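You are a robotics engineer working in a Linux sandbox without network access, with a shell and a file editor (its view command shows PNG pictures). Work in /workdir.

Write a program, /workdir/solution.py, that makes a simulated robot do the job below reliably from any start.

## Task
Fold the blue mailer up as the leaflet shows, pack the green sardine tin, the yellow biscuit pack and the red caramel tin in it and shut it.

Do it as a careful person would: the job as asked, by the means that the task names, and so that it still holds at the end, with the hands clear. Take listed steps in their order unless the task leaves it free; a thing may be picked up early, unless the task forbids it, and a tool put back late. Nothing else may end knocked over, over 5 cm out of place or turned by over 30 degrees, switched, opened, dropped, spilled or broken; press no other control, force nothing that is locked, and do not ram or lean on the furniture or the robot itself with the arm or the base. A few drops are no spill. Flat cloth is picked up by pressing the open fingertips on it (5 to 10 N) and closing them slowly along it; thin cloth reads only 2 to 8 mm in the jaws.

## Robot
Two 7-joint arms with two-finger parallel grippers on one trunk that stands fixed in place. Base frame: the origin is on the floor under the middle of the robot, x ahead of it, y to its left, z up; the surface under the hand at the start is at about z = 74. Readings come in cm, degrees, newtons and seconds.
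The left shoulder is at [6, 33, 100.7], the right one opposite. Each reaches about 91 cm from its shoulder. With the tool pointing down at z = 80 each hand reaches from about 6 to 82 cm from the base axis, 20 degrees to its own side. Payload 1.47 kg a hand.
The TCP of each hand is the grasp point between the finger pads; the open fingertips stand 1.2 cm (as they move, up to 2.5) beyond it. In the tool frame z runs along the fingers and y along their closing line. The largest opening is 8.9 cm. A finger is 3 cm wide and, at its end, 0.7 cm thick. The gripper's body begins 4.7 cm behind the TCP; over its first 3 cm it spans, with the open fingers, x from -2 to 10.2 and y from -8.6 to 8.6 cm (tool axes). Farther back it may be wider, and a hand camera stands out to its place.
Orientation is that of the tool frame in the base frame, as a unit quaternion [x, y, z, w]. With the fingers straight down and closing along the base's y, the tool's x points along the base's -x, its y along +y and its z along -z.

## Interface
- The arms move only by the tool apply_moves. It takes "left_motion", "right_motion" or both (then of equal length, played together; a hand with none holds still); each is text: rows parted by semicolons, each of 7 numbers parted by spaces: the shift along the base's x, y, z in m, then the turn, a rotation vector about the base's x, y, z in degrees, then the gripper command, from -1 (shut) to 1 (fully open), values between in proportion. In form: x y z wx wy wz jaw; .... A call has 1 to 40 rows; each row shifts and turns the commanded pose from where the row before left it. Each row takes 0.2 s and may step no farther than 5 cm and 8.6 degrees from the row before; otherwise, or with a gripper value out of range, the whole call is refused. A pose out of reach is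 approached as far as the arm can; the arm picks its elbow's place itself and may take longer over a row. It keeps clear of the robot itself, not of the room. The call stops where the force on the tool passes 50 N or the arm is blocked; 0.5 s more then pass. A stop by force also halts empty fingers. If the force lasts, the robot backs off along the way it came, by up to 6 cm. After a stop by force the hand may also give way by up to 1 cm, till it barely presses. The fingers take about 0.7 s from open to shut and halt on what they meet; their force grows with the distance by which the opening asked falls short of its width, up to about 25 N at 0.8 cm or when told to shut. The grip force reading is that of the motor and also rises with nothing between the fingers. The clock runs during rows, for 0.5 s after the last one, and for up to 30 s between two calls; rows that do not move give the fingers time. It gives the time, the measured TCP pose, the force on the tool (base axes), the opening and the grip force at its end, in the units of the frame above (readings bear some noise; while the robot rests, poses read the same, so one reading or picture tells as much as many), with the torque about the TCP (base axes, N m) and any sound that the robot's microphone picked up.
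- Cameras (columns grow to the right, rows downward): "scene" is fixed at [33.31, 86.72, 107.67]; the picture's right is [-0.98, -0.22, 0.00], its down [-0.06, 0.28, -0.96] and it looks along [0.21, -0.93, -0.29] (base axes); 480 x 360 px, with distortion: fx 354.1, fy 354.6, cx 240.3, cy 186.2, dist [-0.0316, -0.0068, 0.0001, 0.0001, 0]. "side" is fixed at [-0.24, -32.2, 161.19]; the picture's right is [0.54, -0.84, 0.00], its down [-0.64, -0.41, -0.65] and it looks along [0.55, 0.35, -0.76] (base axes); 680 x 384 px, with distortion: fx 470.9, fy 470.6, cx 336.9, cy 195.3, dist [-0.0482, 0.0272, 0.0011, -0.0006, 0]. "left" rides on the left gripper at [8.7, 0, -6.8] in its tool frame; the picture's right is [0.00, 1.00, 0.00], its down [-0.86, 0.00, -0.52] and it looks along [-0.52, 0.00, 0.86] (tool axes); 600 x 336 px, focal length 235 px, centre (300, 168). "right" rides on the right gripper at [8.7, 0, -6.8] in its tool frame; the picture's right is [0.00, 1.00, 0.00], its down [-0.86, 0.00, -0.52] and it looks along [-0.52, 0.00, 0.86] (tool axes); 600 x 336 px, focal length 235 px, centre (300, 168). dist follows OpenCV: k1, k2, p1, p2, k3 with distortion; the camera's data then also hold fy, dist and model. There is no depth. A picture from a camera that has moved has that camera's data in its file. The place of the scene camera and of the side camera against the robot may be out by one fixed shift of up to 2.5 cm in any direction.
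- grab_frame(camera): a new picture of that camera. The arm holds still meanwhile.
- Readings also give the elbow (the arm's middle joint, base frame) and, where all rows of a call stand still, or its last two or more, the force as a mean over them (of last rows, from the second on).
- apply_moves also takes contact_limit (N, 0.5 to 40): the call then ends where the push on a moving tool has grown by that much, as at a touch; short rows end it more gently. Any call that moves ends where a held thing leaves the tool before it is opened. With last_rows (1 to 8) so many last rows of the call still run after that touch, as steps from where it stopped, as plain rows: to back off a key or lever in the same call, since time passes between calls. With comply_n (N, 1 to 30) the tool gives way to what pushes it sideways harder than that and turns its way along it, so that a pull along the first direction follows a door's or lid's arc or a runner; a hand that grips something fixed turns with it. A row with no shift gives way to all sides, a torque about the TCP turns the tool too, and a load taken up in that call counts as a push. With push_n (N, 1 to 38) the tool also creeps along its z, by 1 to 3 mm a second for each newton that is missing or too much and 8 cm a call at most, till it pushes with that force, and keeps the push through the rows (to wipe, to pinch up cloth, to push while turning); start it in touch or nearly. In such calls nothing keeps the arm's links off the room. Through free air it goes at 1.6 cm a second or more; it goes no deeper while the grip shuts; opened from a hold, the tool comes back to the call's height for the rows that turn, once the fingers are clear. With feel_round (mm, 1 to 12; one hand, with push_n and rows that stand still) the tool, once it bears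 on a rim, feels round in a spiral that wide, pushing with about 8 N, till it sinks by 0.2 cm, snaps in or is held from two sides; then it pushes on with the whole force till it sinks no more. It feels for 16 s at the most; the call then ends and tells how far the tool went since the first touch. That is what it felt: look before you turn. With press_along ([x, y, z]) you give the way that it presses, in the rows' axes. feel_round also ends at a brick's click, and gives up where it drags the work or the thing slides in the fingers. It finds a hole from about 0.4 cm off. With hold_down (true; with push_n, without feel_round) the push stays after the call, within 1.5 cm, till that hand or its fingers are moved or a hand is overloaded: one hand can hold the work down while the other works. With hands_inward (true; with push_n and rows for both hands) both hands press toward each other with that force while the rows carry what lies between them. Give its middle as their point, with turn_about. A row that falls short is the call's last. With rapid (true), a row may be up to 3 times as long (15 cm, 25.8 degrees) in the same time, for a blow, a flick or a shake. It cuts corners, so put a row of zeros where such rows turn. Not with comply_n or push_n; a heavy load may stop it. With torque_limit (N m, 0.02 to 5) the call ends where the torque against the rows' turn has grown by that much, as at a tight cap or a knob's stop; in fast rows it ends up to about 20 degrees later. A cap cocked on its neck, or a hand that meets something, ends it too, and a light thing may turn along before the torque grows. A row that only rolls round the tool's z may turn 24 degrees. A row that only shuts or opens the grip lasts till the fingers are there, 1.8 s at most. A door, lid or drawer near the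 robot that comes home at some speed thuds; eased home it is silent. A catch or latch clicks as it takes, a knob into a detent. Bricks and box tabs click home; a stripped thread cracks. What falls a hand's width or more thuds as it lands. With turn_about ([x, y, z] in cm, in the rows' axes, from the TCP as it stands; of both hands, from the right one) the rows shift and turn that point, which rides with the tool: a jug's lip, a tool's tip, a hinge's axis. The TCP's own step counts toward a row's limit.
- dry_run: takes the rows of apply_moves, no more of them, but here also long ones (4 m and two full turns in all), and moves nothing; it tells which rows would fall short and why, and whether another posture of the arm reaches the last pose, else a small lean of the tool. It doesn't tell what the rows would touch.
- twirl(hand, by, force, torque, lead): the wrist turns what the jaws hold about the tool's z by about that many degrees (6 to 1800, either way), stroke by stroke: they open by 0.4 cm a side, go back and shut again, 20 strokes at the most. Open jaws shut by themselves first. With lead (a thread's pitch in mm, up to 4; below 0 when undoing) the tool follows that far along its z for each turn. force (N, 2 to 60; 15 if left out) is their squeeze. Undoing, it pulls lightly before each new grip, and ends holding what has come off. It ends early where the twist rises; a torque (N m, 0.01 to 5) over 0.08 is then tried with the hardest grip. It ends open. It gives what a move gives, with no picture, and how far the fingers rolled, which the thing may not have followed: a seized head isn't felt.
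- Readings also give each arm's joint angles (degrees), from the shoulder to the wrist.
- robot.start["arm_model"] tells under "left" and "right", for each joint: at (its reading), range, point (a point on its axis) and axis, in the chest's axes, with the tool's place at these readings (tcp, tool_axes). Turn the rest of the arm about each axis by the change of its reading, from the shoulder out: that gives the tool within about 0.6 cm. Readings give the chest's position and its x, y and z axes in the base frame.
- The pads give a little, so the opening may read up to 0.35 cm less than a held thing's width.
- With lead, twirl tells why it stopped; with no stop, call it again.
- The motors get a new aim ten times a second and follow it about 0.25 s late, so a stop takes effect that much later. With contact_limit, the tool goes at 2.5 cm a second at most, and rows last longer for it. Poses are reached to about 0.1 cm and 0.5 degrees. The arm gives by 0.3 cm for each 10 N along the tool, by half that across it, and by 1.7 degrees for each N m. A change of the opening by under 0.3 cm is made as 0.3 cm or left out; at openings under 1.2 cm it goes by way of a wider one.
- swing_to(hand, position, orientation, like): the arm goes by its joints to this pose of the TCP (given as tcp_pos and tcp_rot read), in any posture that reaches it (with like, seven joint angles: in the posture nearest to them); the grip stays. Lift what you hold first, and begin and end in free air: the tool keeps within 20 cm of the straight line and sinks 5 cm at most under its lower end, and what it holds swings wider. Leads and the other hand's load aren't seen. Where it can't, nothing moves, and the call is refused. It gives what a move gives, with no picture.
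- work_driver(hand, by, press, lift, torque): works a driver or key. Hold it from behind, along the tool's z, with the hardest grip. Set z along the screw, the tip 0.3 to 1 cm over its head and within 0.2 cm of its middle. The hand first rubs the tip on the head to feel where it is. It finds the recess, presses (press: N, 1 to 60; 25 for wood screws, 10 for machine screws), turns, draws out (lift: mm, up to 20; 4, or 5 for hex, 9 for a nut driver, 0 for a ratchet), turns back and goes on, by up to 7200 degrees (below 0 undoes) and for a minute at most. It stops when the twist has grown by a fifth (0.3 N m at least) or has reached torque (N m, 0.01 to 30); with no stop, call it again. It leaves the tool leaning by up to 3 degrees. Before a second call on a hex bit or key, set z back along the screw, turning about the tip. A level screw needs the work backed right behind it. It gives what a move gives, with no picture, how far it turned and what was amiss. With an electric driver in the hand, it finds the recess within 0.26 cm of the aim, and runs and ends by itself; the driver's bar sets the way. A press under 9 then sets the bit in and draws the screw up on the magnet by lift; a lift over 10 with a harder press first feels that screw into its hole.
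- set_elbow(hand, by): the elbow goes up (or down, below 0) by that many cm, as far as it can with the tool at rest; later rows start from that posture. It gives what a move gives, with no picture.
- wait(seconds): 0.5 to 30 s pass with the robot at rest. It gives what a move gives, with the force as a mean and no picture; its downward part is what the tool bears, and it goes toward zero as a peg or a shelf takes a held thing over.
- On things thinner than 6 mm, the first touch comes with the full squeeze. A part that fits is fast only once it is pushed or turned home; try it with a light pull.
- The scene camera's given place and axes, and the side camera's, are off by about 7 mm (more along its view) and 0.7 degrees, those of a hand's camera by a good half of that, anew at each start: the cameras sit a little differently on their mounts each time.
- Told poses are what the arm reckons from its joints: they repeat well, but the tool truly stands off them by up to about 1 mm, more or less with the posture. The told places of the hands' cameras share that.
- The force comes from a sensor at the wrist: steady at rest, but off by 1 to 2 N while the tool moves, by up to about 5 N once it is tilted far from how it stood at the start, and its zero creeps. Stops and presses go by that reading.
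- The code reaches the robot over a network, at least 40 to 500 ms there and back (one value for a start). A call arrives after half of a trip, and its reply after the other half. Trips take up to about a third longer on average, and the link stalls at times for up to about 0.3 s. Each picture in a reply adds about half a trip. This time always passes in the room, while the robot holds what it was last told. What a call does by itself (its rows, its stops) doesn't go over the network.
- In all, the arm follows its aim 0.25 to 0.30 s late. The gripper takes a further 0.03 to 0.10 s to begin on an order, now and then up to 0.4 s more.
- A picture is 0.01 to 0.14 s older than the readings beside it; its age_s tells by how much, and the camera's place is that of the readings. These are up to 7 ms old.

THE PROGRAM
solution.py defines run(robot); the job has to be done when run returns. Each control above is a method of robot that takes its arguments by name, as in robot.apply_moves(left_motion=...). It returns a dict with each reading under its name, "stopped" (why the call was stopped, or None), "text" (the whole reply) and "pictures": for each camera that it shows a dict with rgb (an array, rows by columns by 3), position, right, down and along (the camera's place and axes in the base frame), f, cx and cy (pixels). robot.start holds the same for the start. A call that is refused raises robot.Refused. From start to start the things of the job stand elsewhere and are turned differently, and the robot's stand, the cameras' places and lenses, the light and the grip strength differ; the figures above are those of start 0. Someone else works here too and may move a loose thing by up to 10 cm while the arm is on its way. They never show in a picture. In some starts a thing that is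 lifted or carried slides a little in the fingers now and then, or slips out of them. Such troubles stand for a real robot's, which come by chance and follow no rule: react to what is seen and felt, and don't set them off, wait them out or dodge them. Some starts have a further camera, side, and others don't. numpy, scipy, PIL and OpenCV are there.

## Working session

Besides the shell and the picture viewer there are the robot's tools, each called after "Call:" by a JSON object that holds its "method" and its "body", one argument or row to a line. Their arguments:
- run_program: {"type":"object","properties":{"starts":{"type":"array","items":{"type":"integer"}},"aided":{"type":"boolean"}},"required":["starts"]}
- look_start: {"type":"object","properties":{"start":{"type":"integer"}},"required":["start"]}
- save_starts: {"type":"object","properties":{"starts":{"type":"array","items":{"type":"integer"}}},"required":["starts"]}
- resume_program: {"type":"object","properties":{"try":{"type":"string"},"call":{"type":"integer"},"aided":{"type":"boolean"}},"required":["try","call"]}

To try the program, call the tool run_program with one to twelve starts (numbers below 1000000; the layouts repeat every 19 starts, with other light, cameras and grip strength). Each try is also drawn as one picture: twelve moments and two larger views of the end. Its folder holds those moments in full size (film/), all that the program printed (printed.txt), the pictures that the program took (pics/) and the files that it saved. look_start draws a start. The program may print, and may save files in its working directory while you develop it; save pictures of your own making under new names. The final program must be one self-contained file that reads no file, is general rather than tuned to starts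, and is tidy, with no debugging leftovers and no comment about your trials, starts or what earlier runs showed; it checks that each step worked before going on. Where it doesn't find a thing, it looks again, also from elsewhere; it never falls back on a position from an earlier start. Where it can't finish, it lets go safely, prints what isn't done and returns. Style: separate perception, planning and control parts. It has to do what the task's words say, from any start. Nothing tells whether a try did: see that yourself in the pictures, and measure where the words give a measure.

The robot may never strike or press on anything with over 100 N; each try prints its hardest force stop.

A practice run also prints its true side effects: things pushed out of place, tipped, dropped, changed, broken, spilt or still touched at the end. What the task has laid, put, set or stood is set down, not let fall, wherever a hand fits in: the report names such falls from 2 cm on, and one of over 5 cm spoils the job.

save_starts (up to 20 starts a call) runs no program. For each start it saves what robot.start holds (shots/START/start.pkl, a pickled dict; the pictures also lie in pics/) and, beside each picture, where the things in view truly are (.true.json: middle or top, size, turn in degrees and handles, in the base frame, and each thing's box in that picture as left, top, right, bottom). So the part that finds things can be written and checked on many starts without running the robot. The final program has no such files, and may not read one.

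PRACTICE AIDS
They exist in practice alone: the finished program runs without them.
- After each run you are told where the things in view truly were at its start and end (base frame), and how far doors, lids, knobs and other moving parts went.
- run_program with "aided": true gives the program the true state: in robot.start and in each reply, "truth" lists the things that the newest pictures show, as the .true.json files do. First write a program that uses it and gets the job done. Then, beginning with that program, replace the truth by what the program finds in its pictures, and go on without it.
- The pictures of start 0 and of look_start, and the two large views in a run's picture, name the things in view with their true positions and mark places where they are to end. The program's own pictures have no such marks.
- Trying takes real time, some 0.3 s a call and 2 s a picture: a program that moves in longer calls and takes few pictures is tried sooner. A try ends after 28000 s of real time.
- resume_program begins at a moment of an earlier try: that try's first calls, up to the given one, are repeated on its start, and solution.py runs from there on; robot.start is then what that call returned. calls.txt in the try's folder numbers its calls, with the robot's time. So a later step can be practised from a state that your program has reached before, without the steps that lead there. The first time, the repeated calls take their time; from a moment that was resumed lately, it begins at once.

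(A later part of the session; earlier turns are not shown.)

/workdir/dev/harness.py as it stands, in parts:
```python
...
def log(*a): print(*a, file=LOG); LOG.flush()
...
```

Call:
{"method": "run_program", "body": {
  "starts": [1,2,3,4,5,6,7,8],
  "aided": true
}}

```text
start 1: the program ran to its end; ended at 607 s after 237 calls; force stops 0; side effects: none; picture: runs/067_start1/film.png
truly, at the start (base frame, cm): blue mailer middle [34.1, 29.2, 74.1], turned -95.0 degrees; green sardine tin middle [55.8, -9.6, 76.0], turned 99.0 degrees; blue mailer inside top [34.5, 29.1, 74.3], turned -95.0 degrees; yellow biscuit pack middle [46.4, -11.1, 76.0], turned 99.0 degrees; red caramel tin middle [37.2, -12.5, 76.0], turned 99.0 degrees; goods board middle [45.9, -11.1, 74.5], turned 99.0 degrees; blue mailer left lid wing middle [55.8, 39.9, 74.2], turned to 0.0 degrees (shut 90.0, open 0.0); blue mailer lid middle [54.7, 27.4, 74.1], turned to 0.0 degrees (shut 90.0, open 0.0); blue mailer left back ear middle [45.5, 41.8, 74.1], turned to 0.0 degrees (shut 90.0, open 0.0); blue mailer back wall middle [44.5, 28.3, 74.1], turned to 0.0 degrees (shut 90.0, open 0.0); blue mailer tuck flap middle [64.5, 26.6, 74.2], turned to -0.0 degrees (shut 90.0, open 0.0); blue mailer left outer wall middle [35.4, 43.7, 74.1], turned to 0.0 degrees (shut 90.0, open 0.0); blue mailer right lid wing middle [53.7, 14.9, 74.1], turned to 0.0 degrees (shut 90.0, open 0.0); blue mailer left wall top middle [35.7, 47.8, 74.1], turned to 0.0 degrees (shut 90.0, open 0.0); blue mailer right inner wall middle [32.2, 6.5, 74.1], turned to 0.0 degrees (shut 90.0, open 0.0); blue mailer right back ear middle [43.2, 14.8, 74.1], turned to 0.0 degrees (shut 90.0, open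 0.0)
truly, at the end (base frame, cm): blue mailer middle [38.3, 33.5, 74.2], turned -84.0 degrees; green sardine tin middle [55.8, -9.6, 76.0], turned 99.0 degrees; blue mailer inside top [38.7, 33.5, 74.3], turned -84.0 degrees; yellow biscuit pack middle [46.4, -11.1, 76.0], turned 99.0 degrees; red caramel tin middle [37.2, -12.5, 76.0], turned 99.0 degrees; blue mailer left inner wall middle [35.8, 56.1, 74.2], turned to -0.0 degrees (shut 90.0, open 0.0); goods board middle [45.9, -11.1, 74.5], turned 99.0 degrees; blue mailer left wall top middle [36.3, 52.1, 74.2], turned to 0.1 degrees (shut 90.0, open 0.0); blue mailer left outer wall middle [36.7, 48.0, 74.1], turned to -0.0 degrees (shut 90.0, open 0.0); blue mailer left back ear middle [47.0, 48.1, 74.2], turned to 0.0 degrees (shut 90.0, open 0.0); blue mailer right inner wall middle [40.8, 10.9, 74.2], turned to -0.0 degrees (shut 90.0, open 0.0); blue mailer left front ear middle [26.6, 45.8, 74.2], turned to 0.0 degrees (shut 90.0, open 0.0); blue mailer right wall top middle [40.4, 14.9, 74.2], turned to -0.0 degrees (shut 90.0, open 0.0); blue mailer left lid wing middle [57.5, 48.2, 74.2], turned to 0.0 degrees (shut 90.0, open 0.0); blue mailer right outer wall middle [39.9, 19.0, 74.2], turned to 0.0 degrees (shut 90.0, open 0.0); blue mailer right front ear middle [29.6, 19.0, 74.2], turned to -0.0 degrees (shut 90.0, open 0.0)
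truly, parts that move: blue mailer left lid wing turns from 90 (shut) to 0 (open) degrees: 0 at the start, 0 to 0 on the way, 0 at the end; blue mailer lid turns from 90 (shut) to 0 (open) degrees: 0 at the start, 0 to 0 on the way, 0 at the end; blue mailer left back ear turns from 90 (shut) to 0 (open) degrees: 0 at the start, 0 to 0 on the way, 0 at the end; blue mailer back wall turns from 90 (shut) to 0 (open) degrees: 0 at the start, 0 to 0 on the way, -0 at the end; blue mailer tuck flap turns from 90 (shut) to 0 (open) degrees: -0 at the start, -0 to -0 on the way, -0 at the end; blue mailer left outer wall turns from 90 (shut) to 0 (open) degrees: 0 at the start, 0 to 0 on the way, -0 at the end; blue mailer right lid wing turns from 90 (shut) to 0 (open) degrees: 0 at the start, 0 to 0 on the way, 0 at the end; blue mailer left wall top turns from 90 (shut) to 0 (open) degrees: 0 at the start, 0 to 0.1 on the way, 0.1 at the end
Setback: could not slide the blank into place.
Setback: could not slide the blank into place.
Setback: could not slide the blank into place.
Setback: could not slide the blank into place.
Not done: fold front wall, fold back wall, prepare right side, prepare left side, lock right side, lock left side, place for packing, pack sardine tin, pack biscuit pack, pack caramel tin, fold lid flaps, shut lid

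start 2: the program ran to its end; ended at 1876 s after 786 calls; force stops 0; side effects: none; picture: runs/067_start2/film.png
truly, at the start (base frame, cm): blue mailer middle [37.1, 21.6, 74.1], turned -106.0 degrees; green sardine tin middle [31.3, -25.6, 76.0], turned -79.0 degrees; blue mailer inside top [37.5, 21.5, 74.3], turned -106.0 degrees; yellow biscuit pack middle [40.6, -23.7, 76.0], turned -79.0 degrees; red caramel tin middle [49.7, -21.9, 76.0], turned -79.0 degrees; blue mailer back wall middle [47.1, 18.7, 74.1], turned to -0.0 degrees (shut 90.0, open 0.0); blue mailer lid middle [56.9, 15.8, 74.1], turned to 0.0 degrees (shut 90.0, open 0.0); blue mailer left back ear middle [50.8, 31.7, 74.1], turned to 0.0 degrees (shut 90.0, open 0.0); blue mailer left lid wing middle [60.5, 27.8, 74.1], turned to 0.0 degrees (shut 90.0, open 0.0); blue mailer right back ear middle [43.1, 5.8, 74.1], turned to 0.0 degrees (shut 90.0, open 0.0); blue mailer right lid wing middle [53.4, 3.8, 74.1], turned to 0.0 degrees (shut 90.0, open 0.0); blue mailer left outer wall middle [41.2, 35.7, 74.1], turned to 0.0 degrees (shut 90.0, open 0.0); blue mailer tuck flap middle [66.4, 13.0, 74.1], turned to -0.0 degrees (shut 90.0, open 0.0); goods board middle [41.1, -23.6, 74.5], turned -79.0 degrees; blue mailer left wall top middle [42.4, 39.6, 74.1], turned to 0.0 degrees (shut 90.0, open 0.0); blue mailer right outer wall middle [33.0, 7.6, 74.1], turned to 0.0 degrees (shut 90.0, open 0.0)
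truly, at the end (base frame, cm): blue mailer middle [47.1, 19.6, 74.1], turned -93.0 degrees; green sardine tin middle [47.4, 14.1, 75.3], turned 1.0 degrees; blue mailer inside top [47.5, 19.6, 74.3], turned -93.0 degrees; yellow biscuit pack middle [47.3, 25.7, 75.3], turned -5.0 degrees; red caramel tin middle [46.9, 19.9, 75.3], turned -62.0 degrees; goods board middle [41.1, -23.6, 74.5], turned -79.0 degrees; blue mailer right lid wing middle [48.7, 9.8, 87.3], turned to 88.6 degrees (shut 90.0, open 0.0); blue mailer left lid wing middle [49.8, 29.1, 87.3], turned to 92.6 degrees (shut 90.0, open 0.0); blue mailer right wall top middle [46.5, 9.1, 81.7], turned to 77.9 degrees (shut 90.0, open 0.0); blue mailer left wall top middle [47.7, 30.1, 81.7], turned to 77.5 degrees (shut 90.0, open 0.0); blue mailer right front ear middle [42.9, 9.4, 77.8], turned to 89.6 degrees (shut 90.0, open 0.0); blue mailer right outer wall middle [46.5, 8.8, 77.9], turned to 89.7 degrees (shut 90.0, open 0.0); blue mailer left front ear middle [44.1, 30.3, 77.8], turned to 89.6 degrees (shut 90.0, open 0.0); blue mailer right inner wall middle [46.5, 9.5, 78.1], turned to 101.5 degrees (shut 90.0, open 0.0); blue mailer left outer wall middle [47.8, 30.5, 77.9], turned to 89.8 degrees (shut 90.0, open 0.0); blue mailer left inner wall middle [47.7, 29.8, 78.1], turned to 101.8 degrees (shut 90.0, open 0.0)
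truly, parts that move: blue mailer back wall turns from 90 (shut) to 0 (open) degrees: -0 at the start, -0 to 91 on the way, 90.9 at the end; blue mailer lid turns from 90 (shut) to 0 (open) degrees: 0 at the start, -7.6 to 27.3 on the way, 13.9 at the end; blue mailer left back ear turns from 90 (shut) to 0 (open) degrees: 0 at the start, -5.1 to 139.7 on the way, 89.6 at the end; blue mailer left lid wing turns from 90 (shut) to 0 (open) degrees: 0 at the start, -0.7 to 163.4 on the way, 92.6 at the end; blue mailer right back ear turns from 90 (shut) to 0 (open) degrees: 0 at the start, -5.1 to 137.2 on the way, 89.6 at the end; blue mailer right lid wing turns from 90 (shut) to 0 (open) degrees: 0 at the start, -15.9 to 163.4 on the way, 88.6 at the end; blue mailer left outer wall turns from 90 (shut) to 0 (open) degrees: 0 at the start, 0 to 90.4 on the way, 89.8 at the end; blue mailer tuck flap turns from 90 (shut) to 0 (open) degrees: -0 at the start, -0.1 to 116 on the way, 68.3 at the end
Setback: could not shut the lid.
Setback: could not shut the lid.
Setback: could not shut the lid.
Setback: could not shut the lid.
Not done: shut lid

start 3: the program ran to its end; ended at 1550 s after 617 calls; force stops 0; side effects: none; picture: runs/067_start3/film.png
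truly, at the start (base frame, cm): blue mailer middle [45.6, 15.3, 74.1], turned -42.0 degrees; green sardine tin middle [61.6, -33.7, 76.0], turned 64.0 degrees; blue mailer inside top [45.9, 15.5, 74.3], turned -42.0 degrees; yellow biscuit pack middle [53.1, -29.6, 76.0], turned 64.0 degrees; red caramel tin middle [44.7, -25.5, 76.0], turned 64.0 degrees; blue mailer front wall middle [38.7, 7.5, 74.1], turned to 0.0 degrees (shut 90.0, open 0.0); blue mailer back wall middle [52.6, 23.0, 74.1], turned to -0.0 degrees (shut 90.0, open 0.0); blue mailer left outer wall middle [34.7, 25.0, 74.1], turned to -0.0 degrees (shut 90.0, open 0.0); blue mailer left front ear middle [28.7, 16.6, 74.1], turned to -0.0 degrees (shut 90.0, open 0.0); blue mailer left back ear middle [42.4, 31.9, 74.1], turned to 0.0 degrees (shut 90.0, open 0.0); blue mailer left wall top middle [31.7, 27.7, 74.1], turned to 0.0 degrees (shut 90.0, open 0.0); blue mailer right outer wall middle [56.5, 5.5, 74.1], turned to 0.0 degrees (shut 90.0, open 0.0); blue mailer right front ear middle [48.8, -1.4, 74.1], turned to -0.0 degrees (shut 90.0, open 0.0); blue mailer right back ear middle [62.5, 13.9, 74.1], turned to 0.0 degrees (shut 90.0, open 0.0); goods board middle [52.6, -29.3, 74.5], turned 64.0 degrees; blue mailer left inner wall middle [28.7, 30.4, 74.1], turned to 0.0 degrees (shut 90.0, open 0.0)
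truly, at the end (base frame, cm): blue mailer middle [47.9, 19.5, 74.1], turned -95.0 degrees; green sardine tin middle [47.9, 13.9, 75.3], turned 175.0 degrees; blue mailer inside top [48.3, 19.5, 74.3], turned -95.0 degrees; yellow biscuit pack middle [48.5, 25.4, 75.3], turned 175.0 degrees; red caramel tin middle [47.8, 19.6, 75.3], turned 78.0 degrees; goods board middle [52.6, -29.3, 74.5], turned 64.0 degrees; blue mailer right wall top middle [47.0, 9.0, 81.7], turned to 77.0 degrees (shut 90.0, open 0.0); blue mailer left wall top middle [48.7, 30.0, 81.7], turned to 77.5 degrees (shut 90.0, open 0.0); blue mailer left front ear middle [45.1, 30.3, 77.8], turned to 89.6 degrees (shut 90.0, open 0.0); blue mailer right front ear middle [43.3, 9.4, 77.8], turned to 89.6 degrees (shut 90.0, open 0.0); blue mailer right outer wall middle [47.0, 8.7, 77.9], turned to 89.8 degrees (shut 90.0, open 0.0); blue mailer left outer wall middle [48.8, 30.3, 77.9], turned to 89.8 degrees (shut 90.0, open 0.0); blue mailer right inner wall middle [47.0, 9.4, 78.1], turned to 102.3 degrees (shut 90.0, open 0.0); blue mailer right lid wing middle [47.1, 9.8, 78.7], turned to 89.3 degrees (shut 90.0, open 0.0); blue mailer left inner wall middle [48.7, 29.6, 78.1], turned to 101.8 degrees (shut 90.0, open 0.0); blue mailer left lid wing middle [48.7, 29.1, 78.7], turned to 92.1 degrees (shut 90.0, open 0.0)
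truly, parts that move: blue mailer front wall turns from 90 (shut) to 0 (open) degrees: 0 at the start, 0 to 136.3 on the way, 89.3 at the end; blue mailer back wall turns from 90 (shut) to 0 (open) degrees: -0 at the start, -0 to 91 on the way, 91 at the end; blue mailer left outer wall turns from 90 (shut) to 0 (open) degrees: -0 at the start, -0 to 90.4 on the way, 89.8 at the end; blue mailer left front ear turns from 90 (shut) to 0 (open) degrees: -0 at the start, -3.4 to 142.2 on the way, 89.6 at the end; blue mailer left back ear turns from 90 (shut) to 0 (open) degrees: 0 at the start, -5.1 to 139.5 on the way, 89.6 at the end; blue mailer left wall top turns from 90 (shut) to 0 (open) degrees: 0 at the start, -1.2 to 80.2 on the way, 77.5 at the end; blue mailer right outer wall turns from 90 (shut) to 0 (open) degrees: 0 at the start, 0 to 90.4 on the way, 89.8 at the end; blue mailer right front ear turns from 90 (shut) to 0 (open) degrees: -0 at the start, -3.4 to 137.2 on the way, 89.6 at the end
Setback: could not shut the lid.
Setback: could not shut the lid.
The mailer is folded, packed and shut.

start 4: the program ran to its end; ended at 564 s after 239 calls; force stops 0; side effects: none; picture: runs/067_start4/film.png
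truly, at the start (base frame, cm): blue mailer middle [45.2, 1.8, 74.1], turned -125.0 degrees; green sardine tin middle [35.4, -43.0, 76.0], turned -53.0 degrees; blue mailer inside top [45.5, 1.6, 74.3], turned -125.0 degrees; yellow biscuit pack middle [43.0, -37.3, 76.0], turned -53.0 degrees; red caramel tin middle [50.4, -31.7, 76.0], turned -53.0 degrees; blue mailer front wall middle [36.7, 7.8, 74.1], turned to 0.0 degrees (shut 90.0, open 0.0); blue mailer back wall middle [53.7, -4.2, 74.1], turned to -0.0 degrees (shut 90.0, open 0.0); blue mailer left outer wall middle [53.6, 13.7, 74.1], turned to 0.0 degrees (shut 90.0, open 0.0); blue mailer left front ear middle [44.6, 18.8, 74.1], turned to -0.0 degrees (shut 90.0, open 0.0); goods board middle [43.4, -37.0, 74.5], turned -53.0 degrees; blue mailer left back ear middle [61.4, 6.9, 74.1], turned to 0.0 degrees (shut 90.0, open 0.0); blue mailer left wall top middle [56.0, 17.1, 74.1], turned to 0.0 degrees (shut 90.0, open 0.0); blue mailer right outer wall middle [36.8, -10.1, 74.1], turned to 0.0 degrees (shut 90.0, open 0.0); blue mailer right front ear middle [29.0, -3.3, 74.1], turned to -0.0 degrees (shut 90.0, open 0.0); blue mailer right back ear middle [45.8, -15.1, 74.1], turned to 0.0 degrees (shut 90.0, open 0.0); blue mailer left inner wall middle [58.3, 20.4, 74.1], turned to 0.0 degrees (shut 90.0, open 0.0)
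truly, at the end (base frame, cm): blue mailer middle [43.1, 28.0, 74.2], turned -80.0 degrees; green sardine tin middle [35.4, -43.0, 76.0], turned -53.0 degrees; blue mailer inside top [43.5, 28.0, 74.3], turned -80.0 degrees; yellow biscuit pack middle [43.0, -37.3, 76.0], turned -53.0 degrees; red caramel tin middle [50.4, -31.7, 76.0], turned -53.0 degrees; blue mailer left inner wall middle [39.0, 50.3, 74.2], turned to 0.1 degrees (shut 90.0, open 0.0); blue mailer left wall top middle [39.7, 46.4, 74.2], turned to 0.1 degrees (shut 90.0, open 0.0); blue mailer left outer wall middle [40.4, 42.3, 74.1], turned to -0.0 degrees (shut 90.0, open 0.0); blue mailer right inner wall middle [47.2, 5.6, 74.2], turned to -0.0 degrees (shut 90.0, open 0.0); blue mailer left back ear middle [50.7, 43.1, 74.2], turned to 0.0 degrees (shut 90.0, open 0.0); goods board middle [43.4, -37.0, 74.5], turned -53.0 degrees; blue mailer left front ear middle [30.5, 39.4, 74.2], turned to 0.0 degrees (shut 90.0, open 0.0); blue mailer right wall top middle [46.4, 9.6, 74.2], turned to 0.0 degrees (shut 90.0, open 0.0); blue mailer right front ear middle [35.4, 12.8, 74.2], turned to 0.0 degrees (shut 90.0, open 0.0); blue mailer right outer wall middle [45.7, 13.6, 74.2], turned to 0.0 degrees (shut 90.0, open 0.0); blue mailer left lid wing middle [61.2, 44.0, 74.2], turned to 0.0 degrees (shut 90.0, open 0.0)
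truly, parts that move: blue mailer front wall turns from 90 (shut) to 0 (open) degrees: 0 at the start, 0 to 0 on the way, 0 at the end; blue mailer back wall turns from 90 (shut) to 0 (open) degrees: -0 at the start, -0 to -0 on the way, -0 at the end; blue mailer left outer wall turns from 90 (shut) to 0 (open) degrees: 0 at the start, 0 to 0 on the way, -0 at the end; blue mailer left front ear turns from 90 (shut) to 0 (open) degrees: -0 at the start, -0 to -0 on the way, 0 at the end; blue mailer left back ear turns from 90 (shut) to 0 (open) degrees: 0 at the start, 0 to 0 on the way, 0 at the end; blue mailer left wall top turns from 90 (shut) to 0 (open) degrees: 0 at the start, 0 to 0.3 on the way, 0.1 at the end; blue mailer right outer wall turns from 90 (shut) to 0 (open) degrees: 0 at the start, 0 to 0 on the way, 0 at the end; blue mailer right front ear turns from 90 (shut) to 0 (open) degrees: -0 at the start, -0 to -0 on the way, 0 at the end
Setback: could not slide the blank into place.
Setback: could not slide the blank into place.
Setback: could not slide the blank into place.
Setback: could not slide the blank into place.
Not done: fold front wall, fold back wall, prepare right side, prepare left side, lock right side, lock left side, place for packing, pack sardine tin, pack biscuit pack, pack caramel tin, fold lid flaps, shut lid

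start 5: the program ran to its end; ended at 901 s after 418 calls; force stops 0; side effects: gift mailer flap is still touched; picture: runs/067_start5/film.png
truly, at the start (base frame, cm): blue mailer middle [38.6, 23.3, 74.1], turned -72.0 degrees; green sardine tin middle [51.7, -31.4, 76.0], turned 31.0 degrees; blue mailer inside top [39.0, 23.4, 74.3], turned -72.0 degrees; yellow biscuit pack middle [46.8, -23.2, 76.0], turned 31.0 degrees; red caramel tin middle [42.1, -15.3, 76.0], turned 31.0 degrees; blue mailer back wall middle [48.5, 26.5, 74.1], turned to -0.0 degrees (shut 90.0, open 0.0); blue mailer right back ear middle [52.6, 13.6, 74.1], turned to 0.0 degrees (shut 90.0, open 0.0); blue mailer right outer wall middle [43.1, 9.4, 74.1], turned to 0.0 degrees (shut 90.0, open 0.0); blue mailer lid middle [58.3, 29.7, 74.1], turned to -0.0 degrees (shut 90.0, open 0.0); blue mailer right lid wing middle [62.2, 17.8, 74.1], turned to 0.0 degrees (shut 90.0, open 0.0); blue mailer right wall top middle [44.4, 5.5, 74.1], turned to 0.0 degrees (shut 90.0, open 0.0); blue mailer left back ear middle [44.2, 39.3, 74.1], turned to 0.0 degrees (shut 90.0, open 0.0); blue mailer front wall middle [28.8, 20.1, 74.1], turned to 0.0 degrees (shut 90.0, open 0.0); goods board middle [46.6, -22.8, 74.5], turned 31.0 degrees; blue mailer left outer wall middle [34.1, 37.2, 74.1], turned to 0.0 degrees (shut 90.0, open 0.0); blue mailer right front ear middle [33.0, 7.3, 74.1], turned to -0.0 degrees (shut 90.0, open 0.0)
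truly, at the end (base frame, cm): blue mailer middle [51.8, 55.4, 75.3], turned 63.0 degrees; green sardine tin middle [51.7, -31.4, 76.0], turned 31.0 degrees; blue mailer inside top [51.5, 55.6, 75.4], turned 63.0 degrees; yellow biscuit pack middle [46.8, -23.2, 76.0], turned 31.0 degrees; red caramel tin middle [42.1, -15.3, 76.0], turned 31.0 degrees; blue mailer tuck flap middle [41.4, 60.6, 97.5], turned to 0.1 degrees (shut 90.0, open 0.0); blue mailer lid middle [43.3, 59.6, 87.8], turned to -1.0 degrees (shut 90.0, open 0.0); blue mailer left lid wing middle [37.7, 48.4, 87.9], turned to -0.5 degrees (shut 90.0, open 0.0); blue mailer right lid wing middle [48.9, 70.9, 87.9], turned to -0.0 degrees (shut 90.0, open 0.0); blue mailer back wall middle [45.3, 58.6, 77.8], turned to 88.4 degrees (shut 90.0, open 0.0); blue mailer right wall top middle [55.3, 65.4, 82.7], turned to 88.4 degrees (shut 90.0, open 0.0); blue mailer right back ear middle [52.7, 66.7, 78.3], turned to 89.6 degrees (shut 90.0, open 0.0); blue mailer left back ear middle [43.0, 47.5, 78.3], turned to 79.8 degrees (shut 90.0, open 0.0); blue mailer right inner wall middle [55.8, 64.7, 79.1], turned to 91.0 degrees (shut 90.0, open 0.0); blue mailer right outer wall middle [56.1, 65.4, 79.0], turned to 89.6 degrees (shut 90.0, open 0.0); blue mailer front wall middle [57.1, 52.8, 80.2], turned to 90.8 degrees (shut 90.0, open 0.0)
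truly, parts that move: blue mailer back wall turns from 90 (shut) to 0 (open) degrees: -0 at the start, -0 to 88.6 on the way, 88.4 at the end; blue mailer right back ear turns from 90 (shut) to 0 (open) degrees: 0 at the start, -4.9 to 138.4 on the way, 89.6 at the end; blue mailer right outer wall turns from 90 (shut) to 0 (open) degrees: 0 at the start, 0 to 90.4 on the way, 89.6 at the end; blue mailer lid turns from 90 (shut) to 0 (open) degrees: -0 at the start, -8.1 to 14.2 on the way, -1 at the end; blue mailer right lid wing turns from 90 (shut) to 0 (open) degrees: 0 at the start, 0 to 0 on the way, -0 at the end; blue mailer right wall top turns from 90 (shut) to 0 (open) degrees: 0 at the start, -1.3 to 90.5 on the way, 88.4 at the end; blue mailer left back ear turns from 90 (shut) to 0 (open) degrees: 0 at the start, -4.9 to 142.9 on the way, 79.8 at the end; blue mailer front wall turns from 90 (shut) to 0 (open) degrees: 0 at the start, 0 to 136.5 on the way, 90.8 at the end
Setback: could not lock the right wall.
Setback: could not lock the right wall.
Setback: the mailer cannot be made out.
Setback: the mailer cannot be made out.
Not done: lock right side, lock left side, place for packing, pack sardine tin, pack biscuit pack, pack caramel tin, fold lid flaps, shut lid

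start 6: the program ran to its end; ended at 337 s after 147 calls; force stops 3, the hardest at 50 N; side effects: gift mailer is still touched; picture: runs/067_start6/film.png
truly, at the start (base frame, cm): blue mailer middle [45.3, 34.0, 74.1], turned -109.0 degrees; green sardine tin middle [45.3, -3.2, 76.0], turned -144.0 degrees; blue mailer inside top [45.7, 33.9, 74.3], turned -109.0 degrees; yellow biscuit pack middle [50.8, -10.9, 76.0], turned -144.0 degrees; red caramel tin middle [56.3, -18.5, 76.0], turned -144.0 degrees; goods board middle [51.1, -11.3, 74.5], turned -144.0 degrees; blue mailer back wall middle [55.1, 30.6, 74.1], turned to -0.0 degrees (shut 90.0, open 0.0); blue mailer left back ear middle [59.5, 43.4, 74.1], turned to 0.0 degrees (shut 90.0, open 0.0); blue mailer lid middle [64.8, 27.2, 74.1], turned to 0.0 degrees (shut 90.0, open 0.0); blue mailer left outer wall middle [50.2, 47.8, 74.1], turned to 0.0 degrees (shut 90.0, open 0.0); blue mailer left lid wing middle [69.0, 39.0, 74.1], turned to 0.0 degrees (shut 90.0, open 0.0); blue mailer right back ear middle [50.5, 17.9, 74.1], turned to 0.0 degrees (shut 90.0, open 0.0); blue mailer left wall top middle [51.5, 51.7, 74.1], turned to 0.0 degrees (shut 90.0, open 0.0); blue mailer right lid wing middle [60.7, 15.3, 74.1], turned to 0.0 degrees (shut 90.0, open 0.0); blue mailer right outer wall middle [40.5, 20.3, 74.1], turned to 0.0 degrees (shut 90.0, open 0.0); blue mailer front wall middle [35.5, 37.5, 74.1], turned to 0.0 degrees (shut 90.0, open 0.0)
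truly, at the end (base frame, cm): blue mailer middle [41.1, 35.3, 74.1], turned -84.0 degrees; green sardine tin middle [45.3, -3.2, 76.0], turned -144.0 degrees; blue mailer inside top [41.5, 35.3, 74.3], turned -84.0 degrees; yellow biscuit pack middle [50.8, -10.9, 76.0], turned -144.0 degrees; red caramel tin middle [56.3, -18.5, 76.0], turned -144.0 degrees; blue mailer back wall middle [51.4, 36.3, 74.2], turned to 0.0 degrees (shut 90.0, open 0.0); blue mailer front wall middle [33.9, 34.6, 77.8], turned to 81.0 degrees (shut 90.0, open 0.0); blue mailer left outer wall middle [39.7, 49.8, 74.2], turned to 0.0 degrees (shut 90.0, open 0.0); blue mailer left back ear middle [50.0, 49.7, 74.2], turned to 0.1 degrees (shut 90.0, open 0.0); blue mailer right outer wall middle [42.5, 20.7, 74.2], turned to 0.0 degrees (shut 90.0, open 0.0); blue mailer left front ear middle [32.5, 48.0, 77.7], turned to -0.9 degrees (shut 90.0, open 0.0); blue mailer right back ear middle [52.6, 22.8, 74.2], turned to 0.0 degrees (shut 90.0, open 0.0); blue mailer right front ear middle [35.1, 21.1, 77.7], turned to -0.9 degrees (shut 90.0, open 0.0); blue mailer lid middle [61.6, 37.3, 74.2], turned to -0.0 degrees (shut 90.0, open 0.0); blue mailer left wall top middle [39.3, 53.9, 74.2], turned to 0.2 degrees (shut 90.0, open 0.0); blue mailer right wall top middle [42.9, 16.7, 74.2], turned to 0.0 degrees (shut 90.0, open 0.0)
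truly, parts that move: blue mailer back wall turns from 90 (shut) to 0 (open) degrees: -0 at the start, -0 to -0 on the way, 0 at the end; blue mailer left back ear turns from 90 (shut) to 0 (open) degrees: 0 at the start, 0 to 0.1 on the way, 0.1 at the end; blue mailer lid turns from 90 (shut) to 0 (open) degrees: 0 at the start, 0 to 0 on the way, -0 at the end; blue mailer left outer wall turns from 90 (shut) to 0 (open) degrees: 0 at the start, 0 to 0.1 on the way, 0 at the end; blue mailer left lid wing turns from 90 (shut) to 0 (open) degrees: 0 at the start, 0 to 0 on the way, 0 at the end; blue mailer right back ear turns from 90 (shut) to 0 (open) degrees: 0 at the start, 0 to 0 on the way, 0 at the end; blue mailer left wall top turns from 90 (shut) to 0 (open) degrees: 0 at the start, 0 to 0.2 on the way, 0.2 at the end; blue mailer right lid wing turns from 90 (shut) to 0 (open) degrees: 0 at the start, 0 to 0 on the way, 0 at the end
Setback: the right arm cannot reach.
Setback: the right arm cannot reach.
Setback: the right arm cannot reach.
Setback: the right arm cannot reach.
Not done: fold front wall, fold back wall, prepare right side, prepare left side, lock right side, lock left side, place for packing, pack sardine tin, pack biscuit pack, pack caramel tin, fold lid flaps, shut lid

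start 7: the program ran to its end; ended at 1913 s after 774 calls; force stops 0; side effects: none; picture: runs/067_start7/film.png
truly, at the start (base frame, cm): blue mailer middle [53.8, 21.2, 74.1], turned -96.0 degrees; green sardine tin middle [47.0, -22.1, 76.0], turned -68.0 degrees; blue mailer inside top [54.2, 21.2, 74.3], turned -96.0 degrees; yellow biscuit pack middle [55.8, -18.5, 76.0], turned -68.0 degrees; red caramel tin middle [64.4, -15.0, 76.0], turned -68.0 degrees; blue mailer front wall middle [43.5, 22.4, 74.1], turned to 0.0 degrees (shut 90.0, open 0.0); blue mailer right front ear middle [42.2, 8.9, 74.1], turned to -0.0 degrees (shut 90.0, open 0.0); goods board middle [56.2, -18.3, 74.5], turned -68.0 degrees; blue mailer right outer wall middle [52.3, 6.7, 74.1], turned to 0.0 degrees (shut 90.0, open 0.0); blue mailer right wall top middle [51.8, 2.7, 74.1], turned to 0.0 degrees (shut 90.0, open 0.0); blue mailer right inner wall middle [51.4, -1.3, 74.1], turned to 0.0 degrees (shut 90.0, open 0.0); blue mailer left front ear middle [45.1, 35.8, 74.1], turned to -0.0 degrees (shut 90.0, open 0.0); blue mailer back wall middle [64.2, 20.1, 74.1], turned to -0.0 degrees (shut 90.0, open 0.0); blue mailer right back ear middle [62.6, 6.7, 74.1], turned to 0.0 degrees (shut 90.0, open 0.0); blue mailer left outer wall middle [55.4, 35.8, 74.1], turned to 0.0 degrees (shut 90.0, open 0.0); blue mailer left wall top middle [55.8, 39.8, 74.1], turned to 0.0 degrees (shut 90.0, open 0.0)
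truly, at the end (base frame, cm): blue mailer middle [47.3, 19.6, 74.1], turned -94.0 degrees; green sardine tin middle [47.3, 14.1, 75.3], turned 1.0 degrees; blue mailer inside top [47.7, 19.5, 74.3], turned -94.0 degrees; yellow biscuit pack middle [47.4, 25.2, 75.3], turned -3.0 degrees; red caramel tin middle [47.8, 19.9, 75.3], turned -51.0 degrees; goods board middle [56.2, -18.3, 74.5], turned -68.0 degrees; blue mailer right lid wing middle [48.9, 9.7, 87.3], turned to 89.0 degrees (shut 90.0, open 0.0); blue mailer left lid wing middle [50.1, 28.9, 87.3], turned to 93.4 degrees (shut 90.0, open 0.0); blue mailer right wall top middle [46.6, 9.1, 81.7], turned to 78.7 degrees (shut 90.0, open 0.0); blue mailer left wall top middle [48.0, 30.1, 81.7], turned to 77.7 degrees (shut 90.0, open 0.0); blue mailer right front ear middle [43.0, 9.3, 77.8], turned to 89.6 degrees (shut 90.0, open 0.0); blue mailer left front ear middle [44.4, 30.3, 77.8], turned to 89.6 degrees (shut 90.0, open 0.0); blue mailer right outer wall middle [46.6, 8.7, 77.9], turned to 89.7 degrees (shut 90.0, open 0.0); blue mailer right inner wall middle [46.6, 9.4, 78.1], turned to 100.6 degrees (shut 90.0, open 0.0); blue mailer left outer wall middle [48.0, 30.4, 77.9], turned to 89.8 degrees (shut 90.0, open 0.0); blue mailer left inner wall middle [48.0, 29.7, 78.1], turned to 101.6 degrees (shut 90.0, open 0.0)
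truly, parts that move: blue mailer front wall turns from 90 (shut) to 0 (open) degrees: 0 at the start, 0 to 135.5 on the way, 89.9 at the end; blue mailer right front ear turns from 90 (shut) to 0 (open) degrees: -0 at the start, -2.1 to 142.8 on the way, 89.6 at the end; blue mailer right outer wall turns from 90 (shut) to 0 (open) degrees: 0 at the start, 0 to 90.4 on the way, 89.7 at the end; blue mailer right wall top turns from 90 (shut) to 0 (open) degrees: 0 at the start, -1.1 to 81.2 on the way, 78.7 at the end; blue mailer right inner wall turns from 90 (shut) to 0 (open) degrees: 0 at the start, 0 to 139.1 on the way, 100.6 at the end; blue mailer left front ear turns from 90 (shut) to 0 (open) degrees: -0 at the start, -2.1 to 141 on the way, 89.6 at the end; blue mailer back wall turns from 90 (shut) to 0 (open) degrees: -0 at the start, -0 to 91 on the way, 90.8 at the end; blue mailer right back ear turns from 90 (shut) to 0 (open) degrees: 0 at the start, -5.1 to 136.5 on the way, 89.6 at the end
Setback: could not shut the lid.
Setback: could not shut the lid.
Setback: could not shut the lid.
Setback: could not shut the lid.
Not done: shut lid

start 8: the program ran to its end; ended at 1492 s after 627 calls; force stops 0; side effects: none; picture: runs/067_start8/film.png
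truly, at the start (base frame, cm): blue mailer middle [48.8, 22.8, 74.1], turned -125.0 degrees; green sardine tin middle [59.4, -20.6, 76.0], turned 138.0 degrees; blue mailer inside top [49.1, 22.5, 74.3], turned -125.0 degrees; yellow biscuit pack middle [53.0, -27.6, 76.0], turned 138.0 degrees; red caramel tin middle [46.7, -34.5, 76.0], turned 138.0 degrees; goods board middle [52.7, -28.0, 74.5], turned 138.0 degrees; blue mailer right outer wall middle [40.4, 10.8, 74.1], turned to -0.0 degrees (shut 90.0, open 0.0); blue mailer right wall top middle [38.0, 7.5, 74.1], turned to 0.0 degrees (shut 90.0, open 0.0); blue mailer right back ear middle [49.4, 5.8, 74.1], turned to 0.0 degrees (shut 90.0, open 0.0); blue mailer right front ear middle [32.6, 17.6, 74.1], turned to -0.0 degrees (shut 90.0, open 0.0); blue mailer right inner wall middle [35.7, 4.2, 74.1], turned to 0.0 degrees (shut 90.0, open 0.0); blue mailer back wall middle [57.3, 16.8, 74.1], turned to -0.0 degrees (shut 90.0, open 0.0); blue mailer front wall middle [40.3, 28.7, 74.1], turned to 0.0 degrees (shut 90.0, open 0.0); blue mailer right lid wing middle [58.5, 0.6, 74.1], turned to 0.0 degrees (shut 90.0, open 0.0); blue mailer lid middle [65.7, 10.9, 74.1], turned to 0.0 degrees (shut 90.0, open 0.0); blue mailer left outer wall middle [57.2, 34.7, 74.1], turned to 0.0 degrees (shut 90.0, open 0.0)
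truly, at the end (base frame, cm): blue mailer middle [47.2, 19.3, 74.1], turned -95.0 degrees; green sardine tin middle [47.0, 13.7, 75.3], turned 170.0 degrees; blue mailer inside top [47.6, 19.2, 74.3], turned -95.0 degrees; yellow biscuit pack middle [48.1, 25.2, 75.3], turned 173.0 degrees; red caramel tin middle [47.5, 19.6, 75.3], turned 173.0 degrees; goods board middle [52.7, -28.0, 74.5], turned 138.0 degrees; blue mailer right lid wing middle [48.7, 9.4, 87.3], turned to 89.5 degrees (shut 90.0, open 0.0); blue mailer left lid wing middle [50.3, 28.6, 87.3], turned to 93.2 degrees (shut 90.0, open 0.0); blue mailer right wall top middle [46.4, 8.8, 81.7], turned to 78.0 degrees (shut 90.0, open 0.0); blue mailer left wall top middle [48.1, 29.7, 81.7], turned to 77.8 degrees (shut 90.0, open 0.0); blue mailer left front ear middle [44.5, 30.0, 77.8], turned to 89.6 degrees (shut 90.0, open 0.0); blue mailer right front ear middle [42.8, 9.1, 77.8], turned to 89.6 degrees (shut 90.0, open 0.0); blue mailer right outer wall middle [46.4, 8.4, 77.9], turned to 89.7 degrees (shut 90.0, open 0.0); blue mailer right inner wall middle [46.4, 9.1, 78.1], turned to 101.3 degrees (shut 90.0, open 0.0); blue mailer left outer wall middle [48.1, 30.1, 77.9], turned to 89.8 degrees (shut 90.0, open 0.0); blue mailer left inner wall middle [48.1, 29.4, 78.1], turned to 101.5 degrees (shut 90.0, open 0.0)
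truly, parts that move: blue mailer right outer wall turns from 90 (shut) to 0 (open) degrees: -0 at the start, -0 to 90.4 on the way, 89.7 at the end; blue mailer right wall top turns from 90 (shut) to 0 (open) degrees: 0 at the start, -1 to 80.5 on the way, 78 at the end; blue mailer right back ear turns from 90 (shut) to 0 (open) degrees: 0 at the start, -4.9 to 140 on the way, 89.6 at the end; blue mailer right front ear turns from 90 (shut) to 0 (open) degrees: -0 at the start, -3.8 to 141.9 on the way, 89.6 at the end; blue mailer right inner wall turns from 90 (shut) to 0 (open) degrees: 0 at the start, 0 to 137.5 on the way, 101.3 at the end; blue mailer back wall turns from 90 (shut) to 0 (open) degrees: -0 at the start, -0 to 91 on the way, 90.9 at the end; blue mailer front wall turns from 90 (shut) to 0 (open) degrees: 0 at the start, 0 to 136.6 on the way, 90.2 at the end; blue mailer right lid wing turns from 90 (shut) to 0 (open) degrees: 0 at the start, -16.7 to 163.3 on the way, 89.5 at the end
Setback: could not shut the lid.
Setback: the mailer cannot be made out.
Setback: the mailer cannot be made out.
Setback: could not shut the lid.
Not done: shut lid
```

```bash
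cd /workdir; ./S 067
```

```text
067_start1: survey:0 ffront:19 ffront:76 ffront:132 ffront:188 end:237  t=607 real=638
#60 bring_blank:1457 l:(14.6,-.1,12.7) f(-0,0,0) |  
TROUBLE could not slide the blank into place
#116 bring_blank:1457 l:(14.6,-.1,12.9) f(0,0,0) |  
TROUBLE could not slide the blank into place
067_start2: survey:0 ffront:19 fback:70 pright:112 pleft:153 lright:197 lleft:233 plfor:258 ksardine:269 kbiscuit:301 kcaramel:333 flid:376 shutlid:422 shutlid:515 shutlid:608 shutlid:701 end:786  t=1876 real=2941
   fit#499 accept:1349 share 0.85 n212 err(-.17,-.04) 0.1 lt 85/80 rt 86/79 (0.2s)
TROUBLE could not shut the lid
   fit#592 accept:1349 share 0.86 n218 err(-.16,-.05) 0.2 lt 87/79 rt 88/78 (0.2s)
TROUBLE could not shut the lid
067_start3: survey:0 ffront:19 fback:62 pright:104 pleft:145 lright:189 lleft:223 plfor:248 ksardine:259 kbiscuit:291 kcaramel:323 flid:360 shutlid:406 shutlid:501 shutlid:594 end:617  t=1550 real=2622
   fit#485 accept:1349 share 0.83 n188 err(-.05,.23) 0.1  (0.2s)
TROUBLE could not shut the lid
   fit#578 accept:1349 share 0.75 n185 err(.06,.10) -0.1 lfe 80/90 rfe 80/90 ro 118/90 (0.2s)
TROUBLE could not shut the lid
067_start4: survey:0 ffront:19 ffront:78 ffront:134 ffront:190 end:239  t=564 real=590
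#62 bring_blank:1457 l:(14.6,-.0,12.8) f(-1,0,0) |  
TROUBLE could not slide the blank into place
#118 bring_blank:1457 l:(14.6,.0,12.7) f(-1,0,0) |  
TROUBLE could not slide the blank into place
067_start5: survey:0 ffront:19 fback:61 pright:103 pleft:144 lright:188 lright:245 end:418  t=900 real=1850
#228 lock_side:1610 r:(10.6,-.2,4.6) f(-2,2,-3) w1.06 l:f(1,-1,15) |  
TROUBLE could not lock the right wall
#370 lock_side:1610 r:(10.4,.0,4.5) f(0,1,-3) w1.09 l:f(2,-1,14) |  
TROUBLE could not lock the right wall
067_start6: survey:0 ffront:19 ffront:76 ffront:104 ffront:129 end:147  t=336 real=456
#62 fold_front_wall:1510 r:(6.8,-12.9,13.7) f(1,0,-1) w5.00 l:f(-0,5,27) |  !! right hand REACH: row 1 (row 1: the arm would meet the other arm; short by 2.8 cm and 0.0 d
TROUBLE the right arm cannot reach
#88 fold_front_wall:1510 r:(7.2,-12.9,14.2) f(1,1,-1) w5.00 l:f(-1,6,27) |  !! right hand REACH: row 1 (row 1: the arm would meet the other arm; short by 2.3 cm and 0.0 d
TROUBLE the right arm cannot reach
067_start7: survey:0 ffront:19 fback:70 pright:112 pleft:153 lright:195 lleft:233 plfor:257 ksardine:268 kbiscuit:300 kcaramel:334 flid:383 shutlid:428 shutlid:520 shutlid:615 shutlid:707 end:774  t=1913 real=2968
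   fit#504 accept:1349 share 0.80 n184 err(-.14,.14) 0.1  (0.2s)
TROUBLE could not shut the lid
   fit#599 accept:1349 share 0.77 n182 err(-.25,.18) -0.1  (0.2s)
TROUBLE could not shut the lid
067_start8: survey:0 ffront:19 fback:69 pright:111 pleft:152 lright:196 lleft:230 plfor:256 ksardine:267 kbiscuit:299 kcaramel:331 flid:374 shutlid:420 shutlid:542 end:627  t=1491 real=2460
   fit#498 accept:1349 share 0.84 n209 err(-.17,.07) 0.3 rt 84/78 (0.1s)
TROUBLE could not shut the lid
   fit#512 accept:1349 share 0.50 n122 err(-7.03,.03) -179.5 F 113/90 B 88/91 rt 84/78 (1.1s)
TROUBLE the mailer cannot be made out
```

```bash
cd /workdir; cat > V <<'E'
#!/bin/bash
# V run from to [width]: log lines between two call numbers
f=$(ls -d /workdir/runs/$1* | tail -1)/log.txt
awk -v a=$2 -v b=$3 '{ if (match($0,/#[0-9]+/)) n=substr($0,RSTART+1,RLENGTH-1)+0; if (n>=a && n<=b) print }' $f | sed -E 's/  */ /g; s/stopped in row ([0-9]+) \((right|left) hand\): /r\1 /; s/the held thing left the tool/LEFT/; s/accept:[0-9]* share //; s/^(#[0-9]+) ([a-z_]{1,6})[a-z_]*:([0-9]+)/\1 \2/; s/ \| *$//; s/-0,/0,/g; s/-0\)/0)/g' | cut -c1-${4:-150}
E
chmod +x V; echo 1; ./V 067_start1 19 60 | grep -E "station|fit|box"; echo 4; ./V 067_start4 19 62 | grep -E "station|fit"; echo 2; ./V 067_start2 419 445 170
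```

```text
1
 fit#21 0.88 n246 err(-.14,.11) 0.2 (0.1s)
 station (34.2,29.3,-94.7) -> (39.0,34.0,-79.0) 2.0s
#26 bring_ l:(19.0,.6,.2) f(-5,-1,12) | box(37.4,32.8,74.2) y-86 t0 
 fit#30 0.90 n250 err(-.13,.11) 0.3 (0.1s)
 station (37.5,32.9,-85.5) -> (39.0,34.0,-79.0) 2.2s
#35 bring_ l:(15.3,.2,.2) f(-5,-1,13) | box(37.9,33.1,74.2) y-84 t0 
 fit#38 0.90 n252 err(-.17,.11) 0.3 (0.0s)
 station (38.0,33.3,-84.1) -> (39.0,34.0,-79.0) 1.6s
 fit#46 0.89 n251 err(-.16,.10) 0.2 (0.1s)
 station (38.1,33.4,-83.8) -> (39.0,34.0,-79.0) 2.5s
 fit#54 0.89 n251 err(-.15,.12) 0.2 (0.0s)
 station (38.1,33.4,-83.7) -> (39.0,34.0,-79.0) 2.1s
4
 fit#21 0.88 n246 err(-.06,.04) -0.0 (0.0s)
 station (45.2,1.9,-125.2) -> (43.0,28.0,-79.0) 0.2s
 fit#31 0.89 n248 err(-.00,.04) -0.1 (0.3s)
 station (44.6,26.2,-95.9) -> (43.0,28.0,-79.0) 0.2s
 fit#40 0.86 n243 err(.00,.03) 0.1 (0.1s)
 station (43.8,28.0,-82.3) -> (43.0,28.0,-79.0) 0.2s
 fit#48 0.87 n247 err(-.03,.06) -0.0 (0.0s)
 station (43.5,28.0,-80.6) -> (43.0,28.0,-79.0) 0.2s
 fit#56 0.87 n246 err(-.00,.04) 0.0 (0.1s)
 station (43.4,28.0,-80.2) -> (43.0,28.0,-79.0) 0.2s
2
#419 fold_l r:(.0,-3.5,17.1) f(0,0,0) w0.00
 fit#420 0.90 n120 err(-.10,-.04) 0.2 T 60/58 lw 92/93 rt 85/79 rw 92/93 (0.3s)
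#421 fold_l r:(.1,-3.6,17.1) f(0,0,0) w0.00
#422 fold_l r:(26.0,-10.0,22.0) f(0,1,0) w0.00
==== shut_lid at #422 t=1003 real=1851
#423 shut_l r:(25.7,-10.0,21.2) f(0,0,0) q[34,-24,3,143,19,50,121]
#424 shut_l r:(11.7,-.4,8.8) f(0,1,0) w8.04
#425 shut_l r:(11.8,-.4,7.5) f(1,0,1) w8.08 | rt=79 !! r8 TOUCH
#426 shut_l r:(11.7,-.5,7.4) f(1,-1,15) w8.27
#427 shut_l r:(11.7,-.5,7.4) f(1,-1,15) w8.27
#428 look l:(21.9,-8.0,24.8) f(0,0,0) q[-15,-22,1,131,0,71,145] r:f(0,0,14)
 fit#429 0.90 n189 err(-.02,-.06) -0.4 L 0/-1 rt 86/79 (0.2s)
#430 swing_ l:(26.0,-10.0,21.4) f(0,0,-1) q[-21,-21,0,136,0,65,63] r:f(1,-1,14)
#431 swing_ l:(.0,7.9,24.0) f(0,0,0) w5.80 r:f(1,0,14)
#432 swing_ l:(.0,.0,16.0) f(0,-1,2) w4.81 r:f(2,-2,14) | L=27 T=110 !! r17 TOUCH
#433 swing_ l:(.0,.1,23.9) f(0,0,0) w4.72 r:f(1,0,14) | B=91 L=12 T=62 
#434 swing_ l:(.1,.1,23.8) f(0,0,0) w4.72 r:f(1,-1,14)
#435 swing_ l:(25.9,-9.8,21.9) f(0,0,0) w4.72 r:f(1,0,14)
#436 shut_l r:(15.1,-.8,11.5) f(1,0,0) w8.00 | !! r3 LEFT
#437 shut_l r:(15.8,-.5,13.8) f(0,0,0) w8.00
#438 shut_l r:(15.8,-.5,13.8) f(0,0,0) w8.00
#439 shut_l r:(26.0,-10.0,22.0) f(0,0,0) w8.00
#440 look r:(22.0,-8.0,25.7) f(0,0,0) q[48,-8,-3,118,0,70,-143]
 fit#441 0.86 n214 err(-.18,-.05) 0.4 rt 85/79 (0.1s)
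#442 shut_l r:(26.0,-10.0,22.0) f(0,0,0) q[34,-24,3,143,19,50,122]
#443 shut_l r:(11.8,-.4,8.8) f(0,0,0) w8.00
#444 shut_l r:(11.7,-.4,7.5) f(0,0,1) w8.00 | !! r7 TOUCH
#445 shut_l r:(11.7,-.5,7.5) f(1,-1,14) w8.27
```

```bash
cd /workdir; echo 3; ./V 067_start3 404 422 170; echo; ./V 067_start3 594 617 170; echo 6; ./V 067_start6 19 63 200 | grep -E "station|fit|q\[|!!.*REACH|#6[0-2]"
```

```text
3
 fit#404 0.94 n123 err(.09,.25) -0.1 T 60/62 lw 92/92 rw 92/93 (0.5s)
#405 fold_l r:(.0,-3.8,17.0) f(-1,1,0) w0.00
#406 fold_l r:(25.9,-10.0,22.1) f(-1,1,0) w0.00
==== shut_lid at #406 t=1017 real=1936
#407 shut_l r:(25.8,-10.0,21.1) f(-1,0,0) q[34,-23,2,142,18,50,120]
#408 shut_l r:(11.7,-.5,8.7) f(-1,0,-1) w7.96
#409 shut_l r:(11.7,-.4,7.5) f(0,0,1) w8.00 | !! r7 TOUCH
#410 shut_l r:(11.7,-.5,7.4) f(0,-1,14) w8.24
#411 shut_l r:(11.7,-.5,7.4) f(0,-1,15) w8.28
#412 look l:(22.0,-7.9,24.8) f(0,0,0) q[-14,-21,0,130,0,71,146] r:f(0,-1,15)
 fit#413 0.94 n195 err(.07,.09) -0.4 L -0/-1 (0.1s)
#414 swing_ l:(26.0,-10.0,21.4) f(0,0,0) q[-20,-21,0,136,0,65,64] r:f(0,-1,15)
#415 swing_ l:(-.0,8.1,24.2) f(0,0,0) w5.80 r:f(0,-1,15)
#416 swing_ l:(.1,.3,16.1) f(0,4,-1) w4.52 r:f(2,-3,15) | B=91 L=24 T=115 rw=95 !! r16 TOUCH
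#417 swing_ l:(.0,.1,20.6) f(-1,0,0) w4.28 r:f(-1,-1,14) | L=14 T=74 rw=93 !! r3 LEFT
#418 swing_ l:(.1,.2,24.0) f(0,0,0) w4.32 r:f(0,-1,14) | L=10 T=65 
#419 swing_ l:(.0,.2,24.0) f(0,0,0) w4.32 r:f(0,-1,14)
#420 swing_ l:(26.0,-10.1,22.0) f(0,0,0) w4.32 r:f(0,-1,14)
#421 shut_l r:(15.2,-.8,11.4) f(-1,0,-1) w7.96 | !! r3 LEFT
#422 shut_l r:(15.8,-.5,13.8) f(-1,1,0) w7.96

 fit#594 0.82 n191 err(.03,.28) 0.2 lfe 82/90 rfe 80/90 ro 117/90 ri 100/102 (0.7s)
==== shut_lid_again at #594 t=1485 real=2540
#595 shut_l r:(26.1,-10.0,22.4) f(-1,0,-1) q[34,-22,2,141,19,50,120]
#596 shut_l r:(11.7,-.4,8.9) f(-1,0,-1) w7.96
#597 shut_l r:(11.7,-.5,7.5) f(0,0,0) w8.00 | !! r7 TOUCH
#598 shut_l r:(11.7,-.5,7.4) f(0,-2,14) w8.24
#599 shut_l r:(11.7,-.5,7.4) f(0,-2,16) w8.28
#600 look l:(21.9,-8.0,25.0) f(0,0,1) q[-15,-21,1,130,0,70,146] r:f(0,-2,15)
 fit#601 0.66 n147 err(.08,.10) -0.0 L 14/12 rfe 74/90 rbe 83/90 ro 116/90 (0.1s)
#602 swing_ l:(26.0,-10.0,21.6) f(0,0,1) q[-21,-20,-1,136,0,65,64] r:f(0,-2,15)
#603 swing_ l:(-.1,4.6,23.3) f(-1,0,1) w6.64 r:f(0,-2,15)
#604 swing_ l:(-.0,-2.9,9.9) f(0,-1,5) w6.20 r:f(0,-1,14) | L=63 T=109 box(47.9,19.5,74.1) y-95 t0 
#605 swing_ l:(-.0,-4.4,10.4) f(-1,2,4) r:f(0,-2,14) | L=66 T=104 
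#606 swing_ l:(-.0,-5.0,7.6) f(-1,1,4) r:f(0,-1,14) | L=90 T=89 
#607 swing_ l:(.0,-5.0,24.0) f(-1,0,1) r:f(0,-1,14)
#608 swing_ l:(-.0,-5.0,24.0) f(0,0,1) r:f(0,-1,14)
#609 swing_ l:(25.9,-10.0,21.9) f(-1,0,1) r:f(0,-1,14) | bis(-6.0,.1,1.3) y90 t0 
#610 shut_l r:(14.9,-.8,10.7) f(-1,0,-1) w7.96 | !! r3 LEFT
#611 shut_l r:(15.8,-.6,13.7) f(-1,1,-2) w7.96
#612 shut_l r:(15.7,-.5,13.8) f(-1,1,-1) w7.96
#613 shut_l r:(26.0,-10.1,22.0) f(-1,1,-1) w7.96 | li=102 
#614 look r:(22.0,-8.0,25.6) f(-1,1,-1) q[49,-6,-5,116,0,70,-146]
 fit#615 0.79 n165 err(.09,.24) 0.2 lfe 83/90 lbe 84/90 rfe 82/90 ro 116/90 (0.1s)
#616 shut_l l:(41.1,-13.4,26.0) f(0,0,1) q[-40,-9,-1,120,0,70,48]
#617 shut_l r:(42.6,-6.8,25.7) f(-1,0,-1) q[18,-28,0,136,0,72,108]
==== end at #617 t=1550 real=2622
6
#20 look l:(22.0,-8.0,26.0) f(0,0,0) q[-38,-3,6,113,0,70,114]
 fit#21 0.88 n251 err(.03,-.06) -0.0 (0.1s)
 station (45.2,34.0,-109.4) -> (41.0,34.0,-79.0) 0.8s
#22 make_w r:(42.0,7.2,26.1) f(0,0,0) q[35,-14,3,124,1,70,127]
#23 bring_ l:(14.6,-.1,13.5) f(0,0,0) q[-20,5,2,125,0,50,-128]
#28 look l:(22.0,-8.1,26.0) f(0,0,0) q[-43,-33,0,140,0,73,133]
 fit#29 0.87 n241 err(-.00,-.09) -0.0 (0.1s)
#30 fold_f l:(.7,3.0,14.5) f(0,0,0) q[-21,-2,-1,136,38,63,-38]
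#35 look r:(22.0,-8.0,26.0) f(0,0,0) q[53,12,3,94,-1,73,-145] l:f(-2,6,29)
 fit#36 0.77 n217 err(.14,.01) -0.2 (0.1s)
#37 pry_up r:(26.1,-10.0,21.9) f(0,0,0) q[68,3,-13,113,-2,62,140] l:f(-2,6,29)
 fit#51 0.86 n49 err(.12,.03) -0.2 F 9/10 (0.2s)
#58 look r:(22.0,-8.0,25.0) f(0,0,0) q[54,12,2,94,0,73,-145] l:f(0,6,27)
 fit#59 0.64 n168 err(.20,-.00) 0.0 F 72/81 (0.1s)
#60 fold_f r:(26.0,-10.0,22.0) f(1,0,-1) q[77,-4,-16,124,-23,51,158] l:f(0,5,27) | box(42.1,34.3,74.1) y-84 t0 
#61 fold_f r:(6.8,-12.9,14.0) f(0,0,-1) w5.00 l:f(0,5,27)
#62 fold_f r:(6.8,-12.9,13.7) f(1,0,-1) w5.00 l:f(0,5,27) | !! right hand REACH: row 1 (row 1: the arm would meet the other arm; short by 2.8 cm and 0.0 degrees)
```

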